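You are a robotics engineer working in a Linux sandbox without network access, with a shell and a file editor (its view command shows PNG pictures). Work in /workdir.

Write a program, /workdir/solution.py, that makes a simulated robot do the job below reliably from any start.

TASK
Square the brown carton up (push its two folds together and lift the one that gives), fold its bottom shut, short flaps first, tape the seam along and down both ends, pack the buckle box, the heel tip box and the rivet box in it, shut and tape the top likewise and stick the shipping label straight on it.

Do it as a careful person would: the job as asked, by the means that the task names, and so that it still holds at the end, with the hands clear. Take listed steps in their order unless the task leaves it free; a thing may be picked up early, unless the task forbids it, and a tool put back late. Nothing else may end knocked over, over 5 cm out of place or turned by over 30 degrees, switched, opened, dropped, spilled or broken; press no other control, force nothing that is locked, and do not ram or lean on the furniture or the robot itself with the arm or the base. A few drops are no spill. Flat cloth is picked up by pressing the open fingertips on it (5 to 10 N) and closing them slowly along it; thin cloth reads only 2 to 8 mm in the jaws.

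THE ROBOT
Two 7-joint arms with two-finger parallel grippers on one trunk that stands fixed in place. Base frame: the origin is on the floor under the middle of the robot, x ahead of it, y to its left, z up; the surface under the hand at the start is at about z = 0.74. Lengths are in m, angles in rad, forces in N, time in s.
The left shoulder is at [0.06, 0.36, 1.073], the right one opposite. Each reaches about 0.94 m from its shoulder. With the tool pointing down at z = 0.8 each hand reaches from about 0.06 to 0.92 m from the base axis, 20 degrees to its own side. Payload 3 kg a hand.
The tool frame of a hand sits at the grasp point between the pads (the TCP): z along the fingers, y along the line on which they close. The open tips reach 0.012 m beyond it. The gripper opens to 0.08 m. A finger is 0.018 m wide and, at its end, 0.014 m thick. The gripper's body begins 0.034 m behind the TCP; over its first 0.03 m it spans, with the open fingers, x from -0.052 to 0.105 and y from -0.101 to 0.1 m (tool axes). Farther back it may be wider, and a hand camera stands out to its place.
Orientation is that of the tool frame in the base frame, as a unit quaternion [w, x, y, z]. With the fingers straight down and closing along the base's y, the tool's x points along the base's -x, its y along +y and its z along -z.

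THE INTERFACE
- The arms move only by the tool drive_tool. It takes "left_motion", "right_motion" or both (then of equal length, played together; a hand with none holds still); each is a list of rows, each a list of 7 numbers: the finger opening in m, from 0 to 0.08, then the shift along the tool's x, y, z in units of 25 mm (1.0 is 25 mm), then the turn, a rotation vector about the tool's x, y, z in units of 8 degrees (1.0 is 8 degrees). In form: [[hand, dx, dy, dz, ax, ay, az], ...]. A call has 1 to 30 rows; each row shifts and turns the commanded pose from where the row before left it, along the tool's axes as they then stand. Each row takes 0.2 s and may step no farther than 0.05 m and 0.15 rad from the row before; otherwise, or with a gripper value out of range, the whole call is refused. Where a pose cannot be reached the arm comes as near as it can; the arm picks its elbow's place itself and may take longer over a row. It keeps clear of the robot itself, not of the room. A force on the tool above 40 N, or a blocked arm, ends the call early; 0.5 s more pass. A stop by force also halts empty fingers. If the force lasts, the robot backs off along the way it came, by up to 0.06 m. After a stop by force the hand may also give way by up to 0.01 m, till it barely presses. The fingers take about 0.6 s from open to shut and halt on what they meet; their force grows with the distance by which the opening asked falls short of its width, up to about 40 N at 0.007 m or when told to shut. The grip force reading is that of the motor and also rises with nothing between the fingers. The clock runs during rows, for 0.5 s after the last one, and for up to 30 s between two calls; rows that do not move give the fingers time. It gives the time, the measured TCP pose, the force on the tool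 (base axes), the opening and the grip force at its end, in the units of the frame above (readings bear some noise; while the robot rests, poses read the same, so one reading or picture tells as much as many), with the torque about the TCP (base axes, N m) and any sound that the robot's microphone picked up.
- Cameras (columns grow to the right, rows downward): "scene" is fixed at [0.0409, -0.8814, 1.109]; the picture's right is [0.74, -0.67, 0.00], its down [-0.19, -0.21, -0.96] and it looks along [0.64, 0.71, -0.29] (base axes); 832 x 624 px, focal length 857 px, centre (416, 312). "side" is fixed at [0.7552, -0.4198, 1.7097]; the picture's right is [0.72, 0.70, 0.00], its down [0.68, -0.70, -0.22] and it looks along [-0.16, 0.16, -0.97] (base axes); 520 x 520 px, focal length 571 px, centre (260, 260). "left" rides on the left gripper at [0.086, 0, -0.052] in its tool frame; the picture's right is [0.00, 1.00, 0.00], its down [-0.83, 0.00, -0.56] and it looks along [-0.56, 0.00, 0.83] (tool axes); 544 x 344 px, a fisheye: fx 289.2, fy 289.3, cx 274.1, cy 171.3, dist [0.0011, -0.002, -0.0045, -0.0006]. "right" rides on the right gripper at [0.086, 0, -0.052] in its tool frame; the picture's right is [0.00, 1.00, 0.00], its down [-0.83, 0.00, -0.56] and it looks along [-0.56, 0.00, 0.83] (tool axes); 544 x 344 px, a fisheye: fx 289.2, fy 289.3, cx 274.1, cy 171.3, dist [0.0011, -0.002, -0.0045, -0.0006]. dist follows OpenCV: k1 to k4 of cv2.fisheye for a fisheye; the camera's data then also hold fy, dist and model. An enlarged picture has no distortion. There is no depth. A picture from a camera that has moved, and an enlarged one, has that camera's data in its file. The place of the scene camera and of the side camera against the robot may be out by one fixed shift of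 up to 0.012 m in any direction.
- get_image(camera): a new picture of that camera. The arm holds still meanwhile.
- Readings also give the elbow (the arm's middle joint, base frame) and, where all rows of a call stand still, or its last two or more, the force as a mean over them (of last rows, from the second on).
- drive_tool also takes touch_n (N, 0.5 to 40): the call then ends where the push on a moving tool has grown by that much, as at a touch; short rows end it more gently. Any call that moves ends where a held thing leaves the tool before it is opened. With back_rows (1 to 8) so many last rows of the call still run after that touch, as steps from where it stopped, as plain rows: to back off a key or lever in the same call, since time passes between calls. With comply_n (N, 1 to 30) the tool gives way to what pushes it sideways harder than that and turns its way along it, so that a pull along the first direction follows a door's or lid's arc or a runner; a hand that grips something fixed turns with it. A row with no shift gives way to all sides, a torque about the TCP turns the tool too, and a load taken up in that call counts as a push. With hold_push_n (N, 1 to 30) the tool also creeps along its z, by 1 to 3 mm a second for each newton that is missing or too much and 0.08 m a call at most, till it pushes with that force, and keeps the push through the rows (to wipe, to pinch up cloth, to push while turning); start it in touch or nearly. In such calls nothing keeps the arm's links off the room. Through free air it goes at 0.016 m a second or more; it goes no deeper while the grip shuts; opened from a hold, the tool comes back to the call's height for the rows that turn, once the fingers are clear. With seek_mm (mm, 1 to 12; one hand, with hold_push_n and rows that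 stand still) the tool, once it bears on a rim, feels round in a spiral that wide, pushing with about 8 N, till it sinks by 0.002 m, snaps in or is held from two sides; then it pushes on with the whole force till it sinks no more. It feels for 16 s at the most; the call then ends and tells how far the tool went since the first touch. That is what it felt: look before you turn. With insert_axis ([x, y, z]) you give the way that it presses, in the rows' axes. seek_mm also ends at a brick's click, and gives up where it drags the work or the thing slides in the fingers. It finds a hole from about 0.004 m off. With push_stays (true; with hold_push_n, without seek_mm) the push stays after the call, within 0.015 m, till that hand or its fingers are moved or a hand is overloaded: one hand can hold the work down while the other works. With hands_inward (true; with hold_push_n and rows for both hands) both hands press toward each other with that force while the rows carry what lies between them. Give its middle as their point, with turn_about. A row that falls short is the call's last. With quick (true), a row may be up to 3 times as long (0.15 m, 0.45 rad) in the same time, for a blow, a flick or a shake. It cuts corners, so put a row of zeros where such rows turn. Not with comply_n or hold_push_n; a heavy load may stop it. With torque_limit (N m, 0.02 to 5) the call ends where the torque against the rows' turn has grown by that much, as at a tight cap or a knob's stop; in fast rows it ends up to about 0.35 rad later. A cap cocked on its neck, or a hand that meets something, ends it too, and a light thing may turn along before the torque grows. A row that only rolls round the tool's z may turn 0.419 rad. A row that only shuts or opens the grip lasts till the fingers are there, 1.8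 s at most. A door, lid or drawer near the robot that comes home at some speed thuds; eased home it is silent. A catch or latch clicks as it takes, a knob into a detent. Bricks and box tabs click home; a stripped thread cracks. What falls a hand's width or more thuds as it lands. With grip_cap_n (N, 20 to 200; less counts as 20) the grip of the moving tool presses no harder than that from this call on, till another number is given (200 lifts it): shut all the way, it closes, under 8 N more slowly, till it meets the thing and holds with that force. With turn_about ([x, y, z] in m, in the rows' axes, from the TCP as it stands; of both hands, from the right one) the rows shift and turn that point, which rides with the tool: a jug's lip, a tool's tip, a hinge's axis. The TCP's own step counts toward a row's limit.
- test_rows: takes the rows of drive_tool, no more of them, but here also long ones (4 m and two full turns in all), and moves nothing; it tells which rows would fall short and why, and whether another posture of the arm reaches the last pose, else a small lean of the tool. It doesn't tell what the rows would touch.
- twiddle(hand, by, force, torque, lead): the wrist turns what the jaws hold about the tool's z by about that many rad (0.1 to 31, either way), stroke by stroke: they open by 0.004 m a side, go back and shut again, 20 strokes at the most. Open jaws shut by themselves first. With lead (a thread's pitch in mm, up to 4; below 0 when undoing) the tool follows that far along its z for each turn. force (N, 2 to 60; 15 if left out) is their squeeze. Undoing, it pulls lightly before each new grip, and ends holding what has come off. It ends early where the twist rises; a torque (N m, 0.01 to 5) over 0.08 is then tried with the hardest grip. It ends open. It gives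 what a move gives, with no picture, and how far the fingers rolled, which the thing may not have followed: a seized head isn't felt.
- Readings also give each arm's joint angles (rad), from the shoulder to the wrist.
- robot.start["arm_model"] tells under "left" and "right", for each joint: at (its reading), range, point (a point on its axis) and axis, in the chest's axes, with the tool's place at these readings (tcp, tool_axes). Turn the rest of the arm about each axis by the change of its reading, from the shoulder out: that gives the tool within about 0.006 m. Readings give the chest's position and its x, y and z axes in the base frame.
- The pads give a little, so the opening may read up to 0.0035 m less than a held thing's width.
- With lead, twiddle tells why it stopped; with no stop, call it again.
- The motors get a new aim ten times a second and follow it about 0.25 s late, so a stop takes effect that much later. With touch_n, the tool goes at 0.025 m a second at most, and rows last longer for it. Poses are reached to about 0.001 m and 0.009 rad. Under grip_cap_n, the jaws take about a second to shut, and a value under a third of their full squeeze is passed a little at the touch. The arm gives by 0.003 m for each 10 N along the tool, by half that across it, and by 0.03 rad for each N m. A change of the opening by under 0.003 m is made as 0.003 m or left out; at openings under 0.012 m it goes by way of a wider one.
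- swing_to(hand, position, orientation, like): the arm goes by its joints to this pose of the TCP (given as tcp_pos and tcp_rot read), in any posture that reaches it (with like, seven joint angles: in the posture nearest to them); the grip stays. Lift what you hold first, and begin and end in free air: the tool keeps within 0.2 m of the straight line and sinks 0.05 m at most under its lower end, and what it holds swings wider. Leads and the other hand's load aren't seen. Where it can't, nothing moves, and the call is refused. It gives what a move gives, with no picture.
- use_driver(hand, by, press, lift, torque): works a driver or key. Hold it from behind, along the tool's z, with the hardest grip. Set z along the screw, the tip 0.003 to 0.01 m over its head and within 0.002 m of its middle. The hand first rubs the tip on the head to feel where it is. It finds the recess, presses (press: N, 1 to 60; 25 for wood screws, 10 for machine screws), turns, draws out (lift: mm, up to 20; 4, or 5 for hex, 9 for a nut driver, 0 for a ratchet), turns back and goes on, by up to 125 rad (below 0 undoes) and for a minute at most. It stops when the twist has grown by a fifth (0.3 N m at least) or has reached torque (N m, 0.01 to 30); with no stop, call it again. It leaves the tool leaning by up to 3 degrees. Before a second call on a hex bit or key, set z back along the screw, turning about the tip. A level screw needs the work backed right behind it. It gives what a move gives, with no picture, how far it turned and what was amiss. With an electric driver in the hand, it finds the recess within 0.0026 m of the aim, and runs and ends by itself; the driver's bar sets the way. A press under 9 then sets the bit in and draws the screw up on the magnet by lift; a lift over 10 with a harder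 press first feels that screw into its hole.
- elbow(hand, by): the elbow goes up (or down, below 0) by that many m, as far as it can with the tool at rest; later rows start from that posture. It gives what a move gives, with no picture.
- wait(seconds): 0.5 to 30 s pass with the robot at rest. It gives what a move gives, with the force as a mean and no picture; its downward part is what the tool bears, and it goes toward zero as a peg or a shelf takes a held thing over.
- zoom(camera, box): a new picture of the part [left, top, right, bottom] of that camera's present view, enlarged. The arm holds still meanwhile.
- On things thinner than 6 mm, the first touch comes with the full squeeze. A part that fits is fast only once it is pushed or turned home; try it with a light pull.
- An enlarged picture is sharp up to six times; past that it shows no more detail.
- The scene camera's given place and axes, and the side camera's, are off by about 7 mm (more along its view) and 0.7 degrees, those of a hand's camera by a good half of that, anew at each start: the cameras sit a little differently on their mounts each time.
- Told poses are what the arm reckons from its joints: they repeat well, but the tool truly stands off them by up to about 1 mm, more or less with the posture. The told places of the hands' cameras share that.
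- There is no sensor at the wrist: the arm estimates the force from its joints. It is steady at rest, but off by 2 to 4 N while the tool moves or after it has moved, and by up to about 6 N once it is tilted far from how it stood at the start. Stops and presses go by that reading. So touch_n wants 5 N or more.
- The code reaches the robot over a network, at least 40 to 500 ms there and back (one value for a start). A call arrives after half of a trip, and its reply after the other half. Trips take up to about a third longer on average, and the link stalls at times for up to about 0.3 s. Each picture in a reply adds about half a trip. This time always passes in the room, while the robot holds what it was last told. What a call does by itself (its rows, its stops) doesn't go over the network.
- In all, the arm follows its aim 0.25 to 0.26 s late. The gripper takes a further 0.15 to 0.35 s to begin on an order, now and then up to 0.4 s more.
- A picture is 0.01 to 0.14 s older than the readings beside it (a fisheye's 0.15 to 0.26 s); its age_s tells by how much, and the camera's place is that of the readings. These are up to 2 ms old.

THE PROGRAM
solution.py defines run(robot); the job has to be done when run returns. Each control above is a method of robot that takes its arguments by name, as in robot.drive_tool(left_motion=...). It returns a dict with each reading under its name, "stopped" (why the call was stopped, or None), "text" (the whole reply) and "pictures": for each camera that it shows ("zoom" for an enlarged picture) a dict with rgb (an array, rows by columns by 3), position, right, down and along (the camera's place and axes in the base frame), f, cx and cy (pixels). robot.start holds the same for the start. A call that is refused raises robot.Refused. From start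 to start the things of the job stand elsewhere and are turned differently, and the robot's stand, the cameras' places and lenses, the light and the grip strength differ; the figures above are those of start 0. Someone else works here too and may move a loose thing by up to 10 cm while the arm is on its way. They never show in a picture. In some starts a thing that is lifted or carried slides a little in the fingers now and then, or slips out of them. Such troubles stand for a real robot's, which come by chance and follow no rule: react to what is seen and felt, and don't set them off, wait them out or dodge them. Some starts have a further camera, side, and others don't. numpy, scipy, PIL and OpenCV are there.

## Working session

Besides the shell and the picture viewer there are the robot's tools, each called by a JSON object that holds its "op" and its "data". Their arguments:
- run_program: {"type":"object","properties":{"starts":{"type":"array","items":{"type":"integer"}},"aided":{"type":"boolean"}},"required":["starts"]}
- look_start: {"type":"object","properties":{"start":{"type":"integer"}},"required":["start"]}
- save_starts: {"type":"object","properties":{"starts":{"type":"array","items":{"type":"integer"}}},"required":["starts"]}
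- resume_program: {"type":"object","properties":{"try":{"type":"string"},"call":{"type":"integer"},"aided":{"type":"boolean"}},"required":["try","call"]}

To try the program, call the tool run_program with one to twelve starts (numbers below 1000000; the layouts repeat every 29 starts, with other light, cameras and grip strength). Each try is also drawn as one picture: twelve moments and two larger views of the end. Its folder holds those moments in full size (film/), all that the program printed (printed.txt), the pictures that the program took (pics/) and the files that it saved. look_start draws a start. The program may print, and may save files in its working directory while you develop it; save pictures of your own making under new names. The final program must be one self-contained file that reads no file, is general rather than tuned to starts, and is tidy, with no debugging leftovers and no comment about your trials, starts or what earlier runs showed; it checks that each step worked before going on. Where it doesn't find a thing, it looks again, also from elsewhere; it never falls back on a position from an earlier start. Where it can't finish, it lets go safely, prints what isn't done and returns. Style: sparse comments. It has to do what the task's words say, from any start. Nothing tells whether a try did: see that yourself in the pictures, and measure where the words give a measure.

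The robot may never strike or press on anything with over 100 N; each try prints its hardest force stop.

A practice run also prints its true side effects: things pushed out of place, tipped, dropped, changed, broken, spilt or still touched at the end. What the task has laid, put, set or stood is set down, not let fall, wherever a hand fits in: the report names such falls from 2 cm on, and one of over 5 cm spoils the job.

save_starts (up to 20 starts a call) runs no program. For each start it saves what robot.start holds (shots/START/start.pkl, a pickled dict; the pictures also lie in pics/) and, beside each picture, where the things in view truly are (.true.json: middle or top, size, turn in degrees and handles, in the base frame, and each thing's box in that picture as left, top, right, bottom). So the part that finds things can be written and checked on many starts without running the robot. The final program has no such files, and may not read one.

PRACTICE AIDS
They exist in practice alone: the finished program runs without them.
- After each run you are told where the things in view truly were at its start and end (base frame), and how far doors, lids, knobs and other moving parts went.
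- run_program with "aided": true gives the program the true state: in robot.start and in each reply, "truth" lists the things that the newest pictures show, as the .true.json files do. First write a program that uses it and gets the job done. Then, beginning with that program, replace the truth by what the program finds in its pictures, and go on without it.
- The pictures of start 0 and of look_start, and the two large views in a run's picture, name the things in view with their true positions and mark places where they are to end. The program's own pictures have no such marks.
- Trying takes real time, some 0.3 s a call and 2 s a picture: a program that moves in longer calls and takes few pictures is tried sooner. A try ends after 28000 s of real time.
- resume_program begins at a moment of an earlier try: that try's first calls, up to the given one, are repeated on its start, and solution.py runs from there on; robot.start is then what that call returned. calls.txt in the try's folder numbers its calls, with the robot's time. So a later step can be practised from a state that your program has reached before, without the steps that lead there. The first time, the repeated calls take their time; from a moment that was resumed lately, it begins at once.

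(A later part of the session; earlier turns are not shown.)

```bash
cd /workdir; cat src/b_sight.py src/c_things.py
```

```text
# ---------------------------------------------------------------- sight

FRAME = (800, 520)
CORNERS = np.array([[x, y, z] for x in (-1, 1) for y in (-1, 1) for z in (-1, 1)], float)
WIDE = (20, 12, 7, 4, 3)
Fit = namedtuple('Fit', 'values match')


def block(middle, half, axes=np.eye(3)):
    return middle + (CORNERS * half) @ np.transpose(axes)


def placed(solids, p, R):
    return [p + solid @ R.T for solid in solids]


def ramp(value, low, high):
    return np.clip((value - low) / (high - low), 0, 1)


def sample(image, uv):
    uv = (np.asarray(uv) - 0.5).astype(np.float32)
    rows = uv.reshape(-1, uv.shape[-2], 2)
    found = cv2.remap(image, rows, None, cv2.INTER_LINEAR, borderMode=cv2.BORDER_REPLICATE)
    return found.reshape(uv.shape[:-1] + image.shape[2:])


def finger_solids(width):
    solids = []
    for side in (-1, 1):
        pad = block(vec(0, side * (width / 2 + 0.007), 0), (0.01, 0.0085, 0.0125))
        crank = block(vec(0, side * (width / 2 + 0.014), -0.027), (0.011, 0.014, 0.012))
        solids.append(np.vstack([pad, crank]))
    return solids


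class Eye:
    """What is learnt about a hand camera: how it sits on its mount, and its colour cast."""

    def __init__(self):
        self.mount = np.zeros(6)
        self.cast = None


class View:
    """A hand camera's picture, freed of distortion, with colours taken relative to the table's."""

    def __init__(self, picture, eye, width, held=()):
        self.eye = eye
        self.slack = np.zeros(3)
        self.f = picture['f']
        self.middle = np.array(FRAME) / 2
        self.told = np.array(picture['position']), np.column_stack([picture[k] for k in ('right', 'down', 'along')])
        lens = np.array([[self.f, 0, picture['cx'] - 0.5], [0, picture['fy'], picture['cy'] - 0.5], [0, 0, 1]])
        plain = np.array([[self.f, 0, self.middle[0] - 0.5], [0, self.f, self.middle[1] - 0.5], [0, 0, 1]])
        maps = cv2.fisheye.initUndistortRectifyMap(lens, np.array(picture['dist'], float), np.eye(3), plain, FRAME,
                                                   cv2.CV_32FC1)
        rgb = np.asarray(picture['rgb'], np.float32)[..., :3]
        self.rgb = cv2.remap(cv2.GaussianBlur(rgb, (0, 0), 0.6), *maps, cv2.INTER_LINEAR)
        self.seen = cv2.remap(np.ones(rgb.shape[:2], np.float32), *maps, cv2.INTER_LINEAR) > 0.999
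        axes = self.told[1] @ np.column_stack([Y, -X * cos(LENS_TILT) - Z * sin(LENS_TILT),
                                               Z * cos(LENS_TILT) - X * sin(LENS_TILT)]).T
        fingers = placed([*finger_solids(width), *held], self.told[0] - axes @ LENS, axes)
        self.seen &= cv2.dilate(self.cover(fingers), np.ones((13, 13))) == 0
        tone = np.log(cv2.GaussianBlur(self.rgb, (0, 0), 0.7) + 6)
        if eye.cast is None:
            eye.cast = self.table_tone(tone)
        tone -= eye.cast
        self.light = tone.mean(2)
        self.warm = tone[..., 0] - tone[..., 1]
        self.sunny = tone[..., 1] - tone[..., 2]

    def table_tone(self, tone):
        """The commonest colour among the bright pixels."""
        tone = tone[self.seen]
        tone = tone[tone.mean(1) > np.percentile(tone.mean(1), 50)][::7]
        mode = np.median(tone, axis=0)
        for _ in range(5):
            off = tone - mode
            apart = np.abs(np.diff(off)).sum(1) + 0.3 * np.abs(off.mean(1))
            mode = np.median(tone[apart < np.percentile(apart, 40)], axis=0)
        return mode

    def place(self):
        p, R = self.told
        return p + R @ self.eye.mount[:3] + self.slack, R @ turned(self.eye.mount[3:])

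    def pixels(self, points):
        p, R = self.place()
        d = (points - p) @ R
        return self.middle + self.f * d[..., :2] / np.maximum(d[..., 2:], 0.01)

    def rays(self, uv):
        d = np.concatenate([(uv - self.middle) / self.f, np.ones_like(uv[..., :1])], -1)
        return d / np.linalg.norm(d, axis=-1, keepdims=True)

    def on_plane(self, uv, z):
        p, R = self.place()
        d = self.rays(uv) @ R.T
        return p + d * (z - p[2]) / np.minimum(d[..., 2:], -1e-3)

    def shows(self, uv):
        within = np.all((uv > 1) & (uv < np.array(FRAME) - 1), axis=-1)
        return within & (sample(self.seen.astype(np.float32), uv) > 0.99)

    def mean(self, image, points):
        """The mean of an image over the visible points; nan if too few of them show."""
        uv = self.pixels(np.reshape(points, (-1, 3)))
        shown = self.shows(uv)
        return sample(image, uv)[shown].mean() if shown.mean() > 0.3 else np.nan

    def cover(self, solids):
        mask = np.zeros(FRAME[::-1], np.uint8)
        for solid in solids:
            hull = cv2.convexHull(np.round((self.pixels(solid) - 0.5) * 8).astype(np.int32))
            cv2.fillConvexPoly(mask, hull, 1, shift=3)
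        return mask

    def outline(self, solids, gap=6):
        """Points along the silhouette: the corners that each lies between, its pixel and the outward normal."""
        ends, spots, normals, first = [], [], [], 0
        for solid in solids:
            uv = self.pixels(solid)
            hull = cv2.convexHull(uv.astype(np.float32), returnPoints=False)[:, 0]
            for i, j in zip(hull, np.roll(hull, -1)):
                d = uv[j] - uv[i]
                count = min(int(np.linalg.norm(d) / gap + 0.5), 150)
                if count:
                    ends.append(np.tile([first + i, first + j], (count, 1)))
                    spots.append(uv[i] + np.outer((np.arange(count) + 0.5) / count, d))
                    normals.append(np.tile(unit([d[1], -d[0]]), (count, 1)))
            first += len(solid)
        ends, spots, normals = map(np.vstack, (ends, spots, normals))
        mask = self.cover(solids).astype(np.float32)
        free = (sample(mask, spots + 2 * normals) < 0.3) & (sample(mask, spots + 5 * normals) < 0.3)
        return ends[free], spots[free], normals[free]

    def edges(self, solids, colour, reach):
        """Seeks the coloured thing's edge across its silhouette. Gives corners, rays and the count of places tried."""
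        ends, spots, normals = self.outline(solids)
        shown = self.shows(spots - 3 * normals) & self.shows(spots + 3 * normals) if len(spots) else []
        if not np.any(shown):
            return np.zeros((0, 2), int), np.zeros((0, 3)), 0
        ends, spots, normals = ends[shown], spots[shown], normals[shown]
        offsets = np.arange(-reach - 3, reach + 3.1, 0.5)
        across = spots[:, None] + normals[:, None] * offsets[:, None]
        rgb, tint = sample(self.rgb, across), sample(colour(self), across)
        step = np.linalg.norm(rgb[:, 8:-4] - rgb[:, 4:-8], axis=2)
        gate = ramp(tint[:, :-12] - tint[:, 12:], 0.2, 0.6) * (self.shows(across[:, :-12]) & self.shows(across[:, 12:]))
        best = np.argmax(step * gate * (1 - 0.3 * np.abs(offsets[6:-6]) / reach), axis=1)
        rows = np.arange(len(best))
        near = np.clip(best[:, None] + np.arange(-3, 4), 0, step.shape[1] - 1)
        weight = np.maximum(step[rows[:, None], near] - 0.6 * step[rows, best][:, None], 1e-6)
        found = (weight * offsets[6:-6][near]).sum(1) / weight.sum(1)
        good = gate[rows, best] > 0.2
        return ends[good], self.rays(spots + normals * found[:, None])[good], len(spots)

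    def misses(self, solids, ends, rays):
        """By how many pixels the rays pass the edges that they belong to."""
        p, R = self.place()
        corners = np.vstack(solids) - p
        normal = np.cross(corners[ends[:, 0]], corners[ends[:, 1]])
        return self.f * np.sum(normal * (rays @ R.T), axis=1) / np.linalg.norm(normal, axis=1)


def search(views, shape, colour, guess, reach, yaws, grid=0.01):
    """Best place and yaw for a shape near a guess: its colour just within the silhouette, and not beyond."""
    line = np.arange(-reach, reach + 1e-9, grid)
    shifts = np.array([[x, y, 0] for x in line for y in line])
    tints = [np.pad(np.where(v.seen, cv2.blur(colour(v), (3, 3)), 0.4)[1:-1, 1:-1], 1, constant_values=0.4) for v in views]
    best = (-np.inf, None)
    for yaw in yaws:
        solids = shape(vec(*guess[:2], yaw, *guess[3:]))
        corners = np.vstack(solids)
        score = np.zeros(len(shifts))
        for view, tint in zip(views, tints):
            ends, spots, normals = view.outline(solids, 10)
            if not len(spots):
                continue
            p, R = view.place()
            depth = np.linalg.norm(corners[ends].mean(1) - p, axis=1, keepdims=True)
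            margin = normals * 0.7 * grid * view.f / depth
            for sign in (-1, 1):
                points = p + view.rays(spots + sign * margin) @ R.T * depth
                score -= sign * sample(tint.astype(np.float32), view.pixels(points + shifts[:, None])).mean(1)
        k = np.argmax(score - 0.3 * np.linalg.norm(shifts, axis=1))
        if score[k] > best[0]:
            best = score[k], vec(*(guess[:2] + shifts[k, :2]), yaw, *guess[3:])
    return best[1]


def fit(views, shape, colour, guess, spread, reaches=(12, 7, 4, 3)):
    """Fits a shape's values to the edges in the views. The match is the share of its silhouette that is borne out."""
    guess, spread = np.array(guess, float), np.array(spread, float)
    state = np.zeros(len(guess))

    def misses(state):
        solids = shape(guess + state * spread)
        return np.concatenate([view.misses(solids, ends, rays) for view, (ends, rays, _) in zip(views, found)])

    def costs(state):
        off = misses(state) * 4 / reach
        return np.concatenate([np.sign(off) * np.sqrt(np.log1p(off ** 2)), state])

    for reach in reaches:
        solids = shape(guess + state * spread)
        found = [view.edges(solids, colour, reach) for view in views]
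        state = least_squares(costs, state, max_nfev=12).x
    match = np.sum(np.abs(misses(state)) < 2) / max(sum(tried for _, _, tried in found), 20)
    return Fit(guess + state * spread, match)


def locate(views, shape, colour, guess, reach, yaws, grid=0.01):
    return fit(views, shape, colour, search(views, shape, colour, guess, reach, yaws, grid), (0.05, 0.05, 20))


def cloud(views, colour, near):
    """The points of space round a place that have a colour in all views but one."""
    points = at(near, TABLE) + np.moveaxis(np.mgrid[-0.3:0.3:0.005, -0.3:0.3:0.005, 0.003:0.25:0.005], 0, -1)
    votes = sum(sample((colour(view) * view.seen).astype(np.float32), view.pixels(points)) > 0.5 for view in views)
    return points[votes >= len(views) - 1]


def calibrate(views, shape, colour, guess):
    """Finds the cameras' mounts from several views of one thing, allowing each view the arm's own small error."""
    eyes = list({id(view.eye): view.eye for view in views}.values())

    def seen_so(values):
        mounts, slacks = np.split(values[3:], [6 * len(eyes)])
        for eye, mount in zip(eyes, mounts.reshape(-1, 6)):
            eye.mount = mount
        for view, slack in zip(views, slacks.reshape(-1, 3)):
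            view.slack = slack
        return shape(values[:3])

    spread = [0.05, 0.05, 10] + ([0.003] * 3 + [0.005] * 3) * len(eyes) + [0.0005] * 3 * len(views)
    found = fit(views, seen_so, colour, np.concatenate([guess, np.zeros(len(spread) - 3)]), spread, WIDE)
    return Fit(found.values[:3], found.match)


# ---------------------------------------------------------------- the things

BOARD, INSET = 0.0035, 0.0025
LONG, SHORT, FLAP = 0.105, 0.075, 0.0765
HINGE = {'long': 0.048, 'short': 0.044}
TOP = HINGE['long'] + BOARD / 2
FLAT = np.array([LONG + SHORT, HINGE['long'] + FLAP])
ON_FLAPS, ON_BOTTOM, ON_END = TABLE + 0.1243, TABLE + 0.0503, TABLE + LONG + BOARD
BOXES = {'buckle box': (0.1, 0.052, 0.036), 'heel tip box': (0.11, 0.048, 0.038), 'rivet box': (0.07, 0.045, 0.032)}
TRAY = (0.24, 0.15, 0.008)
LABEL, LABEL_LEVEL = (0.09, 0.06, 0.0004), TABLE + 0.075
FEEDER = (0.118, 0.12, 0.075)
GUN_LEVEL = TABLE + 0.029
HANDLE, HANDLE_HALF = vec(-0.0908, -0.0176, 0), (0.0627, 0.0105, 0.015)
HUB, ROLLER, GRIP = vec(0.033, 0.009, 0.024), vec(0.1405, -0.0505, 0), vec(-0.047, -0.0176, 0)
BUTT = HANDLE - HANDLE_HALF[0] * X
CARTON_SPREAD = (0.05, 0.05, 20, 2, 10, 10, 10, 10)
ROLLER_RADIUS, TAB = 0.012, 0.047


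def brown(v):
    return np.minimum(ramp(v.warm, 0.04, 0.17), ramp(v.sunny, 0.06, 0.22))


def tan(v):
    return brown(v) * ramp(v.light, -0.75, -0.55)


def red(v):
    return ramp(v.warm, 0.3, 0.55) * ramp(v.sunny, 0.4, 0.25)


def amber(v):
    return ramp(v.warm, 0.22, 0.36) * ramp(v.sunny, 0.4, 0.55)


def slate(v):
    return ramp(v.light, -0.45, -0.7) * ramp(np.abs(v.warm) + np.abs(v.sunny), 0.45, 0.3) * ramp(v.warm, 0.16, 0.1)


def paper(v):
    return ramp(v.light, -0.7, -0.35)


def white(v):
    return ramp(v.light, 0.05, 0.2)


def bare(v):
    return 1 - brown(v)


def paint(name, v):
    if name == 'buckle box':
        return ramp(v.sunny, -0.08, -0.25) * ramp(v.warm, 0.0, -0.1)
    if name == 'heel tip box':
        return ramp(v.warm, -0.1, -0.3) * ramp(v.sunny, 0.0, 0.12)
    return ramp(v.sunny - v.warm, 0.15, 0.4) * ramp(v.warm, -0.1, -0.03)


def tray_colour(v):
    dark_brown = np.minimum(ramp(v.warm, 0.05, 0.17), ramp(v.light, -0.42, -0.6))
    return np.max([dark_brown] + [0.7 * paint(name, v) for name in BOXES] + [0.7 * white(v)], axis=0)


def box_colour(name):
    return lambda v: np.maximum(paint(name, v), 0.7 * white(v))


def goods(v):
    return np.max([bare(v) * ramp(v.light, -0.6, -0.4)] + [paint(name, v) for name in BOXES], axis=0)


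def carton(opening=90.0, lower=(0, 0, 0, 0), upper=(0, 0, 0, 0)):
    """Walls and flaps about the carton's middle, with its long side along x and its flaps' angles in turn."""
    side = SHORT * heading(opening)
    corners = [-LONG * X - side, LONG * X - side, LONG * X + side, -LONG * X + side]
    solids = []
    for k, kind in enumerate(('long', 'short') * 2):
        a, b = corners[k], corners[(k + 1) % 4]
        along, half = unit(b - a), np.linalg.norm(b - a) / 2
        out = np.cross(along, Z)
        middle = (a + b + out * BOARD) / 2
        solids.append(block(middle, (half, BOARD / 2, HINGE[kind]), np.column_stack([along, out, Z])))
        for up, angle in ((-Z, lower[k]), (Z, upper[k])):
            flap = up * cos(angle) - out * sin(angle)
            solids.append(block(middle + up * HINGE[kind] + flap * FLAP / 2, (half - INSET, FLAP / 2, BOARD / 2),
                                np.column_stack([along, flap, np.cross(along, flap)])))
    return solids


def tube(values):
    """The carton lying on a long wall: x, y and yaw of its middle, and how far it is opened."""
    x, y, yaw, opening = values
    return placed(carton(opening), vec(x, y, TABLE + BOARD + SHORT * sin(opening)), rot(Z, yaw) @ rot(X, 90))


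def flat(values):
    return tube([*values, 2.0])


def standing(level, lower=0):
    """The carton with its middle at a level: x, y, yaw, shear, and the angles of its upper flaps."""
    def shape(values):
        return placed(carton(values[3], [lower] * 4, values[4:]), at(values, level), rot(Z, values[2]))
    return shape


def on_end(values):
    """The carton with its bottom shut, standing on a short wall: x, y and the direction that its bottom faces."""
    return placed(carton(upper=[90] * 4), at(values, ON_END), rot(Z, values[2]) @ rot(Y, 90))


def slab(size, base):
    def shape(values):
        return [block(vec(*values[:2], base + size[2] / 2), np.array(size) / 2, rot(Z, values[2]))]
    return shape


def gun(values):
    """The tape gun's red handle and hub as it lies on the table."""
    hub = np.array([HUB + 0.0365 * heading(a) for a in range(0, 360, 20)])
    return placed([block(HANDLE, HANDLE_HALF), hub], vec(*values[:2], GUN_LEVEL), rot(Z, values[2]))


def handle_in(views, ends):
    """Which of some points is the free end of the gun's handle, and its direction: red runs from there to the roll."""
    reds = [cv2.GaussianBlur(red(v), (0, 0), 5) for v in views]
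    bodies = [np.maximum(red(v), amber(v)) for v in views]
    rolls = [cv2.blur(body, (61, 61)) for body in bodies]

    def shown(images, points):
        return np.mean([sample(image.astype(np.float32), v.pixels(points)) for v, image in zip(views, images)], axis=(0, 2))

    found = []
    for yaw in range(0, 360, 10):
        for pitch in (-50, -35, -22, -10, 0, 10, 22):
            nose = heading(yaw) * cos(pitch) + Z * sin(pitch)
            bar, behind, roll = (ends[:, None] + np.outer(places, nose)
                                 for places in ((0.012, 0.03, 0.05, 0.072), (-0.003, -0.012), (HUB[0] - BUTT[0],)))
            score = shown(reds, bar) - 0.5 * shown(bodies, behind) + 0.4 * shown(rolls, roll) - abs(pitch) / 2000
            found.append((score.max(), ends[score.argmax()], nose))
    return max(found, key=lambda candidate: candidate[0])[1:]


def rim(place, half, offset=(0, 0)):
    """Points round a rectangle on the table."""
    line = np.linspace(-1, 1, 15)
    square = [(a, b) for a in line for b in (-1, 1)] + [(b, a) for a in line for b in (-1, 1)]
    return place[:2] + (np.array(square) * half[:2] + offset) @ rot(Z, place[2])[:2, :2].T


def shows_box(view, name, solid, place):
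    """Whether the top of a box that was fitted has its colour, round a label that has not."""
    frame, label = (view.mean(paint(name, view), np.insert(rim(place, np.array(BOXES[name]) / 2 - inset), 2, solid[:, 2].max(), 1))
                    for inset in (0.0025, 0.014))
    return frame - label > 0.35


def gun_rim(place):
    return np.vstack([rim(place, (0.05, 0.05), HUB[:2]), rim(place, HANDLE_HALF, HANDLE[:2]),
                      rim(place, (0.03, 0.015), (0.123, -0.045))])


def cleared(things, place, half, margin):
    """The place nearest to a given one at which a rectangle keeps a margin from things."""
    line = np.arange(-0.05, 0.051, 0.005)
    nudges = sorted((vec(x, y, 0) for x in line for y in line), key=np.linalg.norm)
    return place + max(nudges, key=lambda nudge: min(room(things, place + nudge, half), margin))


def room(points, place, half):
    """The least distance of points from a rectangle; below zero if some lie in it."""
    out = np.abs((points - place[:2]) @ rot(Z, place[2])[:2, :2]) - half
    return np.where(out.min(1) > 0, np.linalg.norm(out, axis=1), out.max(1)).min()
```

```bash
cd /workdir; ls runs | tail -30; cat tools/t.sh; cat dev/log.py
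```

```text
071_start11
071_start12
071_start14
071_start24
072_start12
073_start24
074_start24
075_start17
075_start18
075_start19
075_start20
075_start22
075_start23
075_start25
075_start26
075_start27
075_start28
076_start18
077_start30
077_start31
077_start33
077_start35
077_start37
077_start41
077_start44
077_start47
077_start49
077_start50
077_start52
077_start53
#!/bin/bash
# t.sh run [from stage] : trace without the fits
R=$(ls -d /workdir/runs/$1* | head -1)
awk -v k="${2:-0}" '/^== /{on=($2>=k)} on' $R/trace.txt | grep -v "${X:-zzzz}" | sed 's/ drive//; s/(0\./(./g; s/ 0\./ ./g; s/-0\./-./g; s/-0\([ ,)]\)/0\1/g' | cut -c1-${W:-170}
# ---- dev only
import pickle, sys, base64, traceback, time
np.set_printoptions(precision=4, suppress=True, linewidth=250)
TRACE = open('trace.txt', 'w', buffering=1)
JOINTS = open('joints.txt', 'w', buffering=1)
LOG = []; THINGS = []
_print = print
def print(*a): _print(*a); TRACE.write('PRINT ' + ' '.join(map(str, a)) + '\n')
def _f(v, k=3): return '(' + ' '.join(f'{x:.{k}f}' for x in v) + ')'
def _state(T):
    s = ''
    c = T.get('brown carton')
    if c: s += f" C{_f(c['centre'])} y{c['yaw']:.0f} t{c['tilt']}"
    for n in ('right wall', 'left wall'):
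        if 'brown carton ' + n in T: s += f" w{T['brown carton ' + n]['now']:.0f}"; break
    for e in ('bottom', 'top'):
        s += ' ' + e[0].upper() + ':' + ','.join(f"{T[k]['now']:.0f}" if k in T else '' for n in ('left', 'right', 'front', 'back') for k in [f'brown carton {n} {e} flap'])
    return s
class Spy:
    def __init__(s, robot, n): s.r = robot; s.n = n; s.start = dict(robot.start); s.truth = {}; s.Refused = robot.Refused; s.start.setdefault('arm_model', {h: {'range': [[-2.862, 2.862], [-1.728, 1.728], [-2.862, 2.862], [0.105, 3.037], [-2.862, 2.862], [-0.576, 3.124], [-3.648, 2.077]]} for h in SIDE})
    def __getattr__(s, name):
        def call(**k):
            fr = sys._getframe(1); names = []
            while fr and len(names) < 1:
                if fr.f_code.co_name not in ('play', 'move', 'one', 'both', 'wait', 'pinch', 'view', 'look', '<listcomp>', 'look_from_sides', '_view', '<lambda>', 'follow', '<dictcomp>', 'go'): names.append(f'{fr.f_code.co_name}:{fr.f_lineno}')
                fr = fr.f_back
            r = getattr(s.r, name)(**k); s.n += 1
            T = s.truth = {t['name']: t for t in r.get('truth', [])}
            THINGS.append((s.n, names[0], {k: (t['centre'], t.get('yaw'), t.get('tilt')) for k, t in T.items() if not k.startswith('brown carton ')},
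                           {h: (r[h + '_tcp_pos'], r[h + '_tcp_rot'], r[h + '_width']) for h in SIDE if h + '_tcp_pos' in r}))
            if name != 'get_image': pickle.dump(THINGS, open('things.pkl', 'wb'))
            line = f"{s.n} {r.get('clock', 0):.0f}s {names[0]} {name[:5]}"
            for h in SIDE:
                if h + '_tcp_pos' in r and (h + '_motion' in k or k.get('hand') == h or name == 'wait' or np.linalg.norm(r[h + '_contact_force']) > 5):
                    line += f" {h[0].upper()}{_f(r[h + '_tcp_pos'])} F{_f(r[h + '_contact_force'], 0)} w{r[h + '_width'] * 1000:.1f}" + (f" T{r['right_ft_torque'][1]:.2f} G{r['right_grasp_force']:.0f}" if h == 'right' and JOB.has_gun else '')
            if name != 'get_image': line += _state(T)
            if r.get("stopped"): line += " STOP " + r["stopped"].replace("stopped in row", "row").replace("the force on the tool passed its limit at", "").replace("(the readings are from after the stop)", "")[:70]
            for t in r.get('text', '').split('\n'):
                if 'out of reach' in t or 'fell short' in t: line += '\n   SHORT ' + t[:6] + t[t.find(':'):][:150] + str([r.get(h + '_joint angles') for h in SIDE if h in t[:6]])
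            if 'left_joint angles' in r: JOINTS.write(f"{s.n} {names[0]} " + ' '.join(_f(r[h + '_joint angles'], 2) for h in SIDE) + '\n')
            for t in r.get('text', '').split('\n'):
                if 'sound' in t or 'heard' in t or 'thud' in t: line += ' SOUND ' + t[:60]
            if name != "get_image": TRACE.write(line + "\n")
            if name == 'get_image':
                LOG.append(dict(n=s.n, hand=k['camera'], where=names[0], truth=T, mount=JOB.eyes[k['camera']].mount.copy(), cast=JOB.eyes[k['camera']].cast, w=JOB.arms.width(k['camera'])))
                pickle.dump(LOG, open('log.pkl', 'wb'))
            return r
        return call
def _watch(name):
    f = globals()[name]
    def g(*a, **k):
        r = f(*a, **k); c = sys._getframe(1).f_code.co_name
        if c not in ('calibrate',):
            if c == 'locate': c = sys._getframe(3).f_code.co_name
            TRACE.write(f'   {name} {c} {_f(r.values[:2], 4)} {_f(r.values[2:], 1)} m{r.match:.2f}' + (' ' + ' '.join(_f(e.mount * 1000, 1) for e in JOB.eyes.values()) if name == 'calibrate' else '') + '\n')
        return r
    globals()[name] = g
_watch('fit'); _watch('calibrate')
for _n in ('is_taped', 'filled', 'posture'):
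    def _w(f, n=_n):
        def g(*a, **k):
            r = f(*a, **k); TRACE.write(f'   {n} -> {r}\n'); return r
        return g
    setattr(Job, _n, _w(getattr(Job, _n)))
_locate = locate
def locate(*a, **k): return _locate(*a, **k)
def run(robot):
    global JOB
    first, n = 0, 0
    if RESUME: first, n, state, aim = pickle.loads(base64.b64decode(RESUME))
    spy = Spy(robot, n); JOB = job = Job(spy)
    if RESUME:
        for h, (m, c) in state.pop('eyes').items(): job.eyes[h].mount, job.eyes[h].cast = m, c
        if 'gun_home' in state: state['lifted_from'] = {'tape gun': state.pop('gun_home')}
        job.__dict__.update(state); job.arms.aim = {h: Pose(*a) for h, a in aim.items()}
    for k, stage in enumerate(job.stages()):
        stage = stage[-1] if isinstance(stage, tuple) else stage
        if k < first: continue
        state = {a: v for a, v in job.__dict__.items() if a not in ('robot', 'arms', 'eyes', 'views')}
        state['eyes'] = {h: (e.mount, e.cast) for h, e in job.eyes.items()}
        pickle.dump((k, spy.n, state, {h: tuple(a) for h, a in job.arms.aim.items()}), open(f'state_{k:02d}.pkl', 'wb'))
        TRACE.write(f'== {k} {stage.__name__} after call {spy.n}\n')
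        if k > LAST: break
        try: stage()
        except Exception as e:
            tb = traceback.extract_tb(e.__traceback__)
            msg = f'FAILED {k} {stage.__name__}: {e!r} at ' + ' '.join(f'{t.name}:{t.lineno}' for t in tb[1:])
            print(msg); break
    TRACE.write(f'== end after call {spy.n}\n')
```

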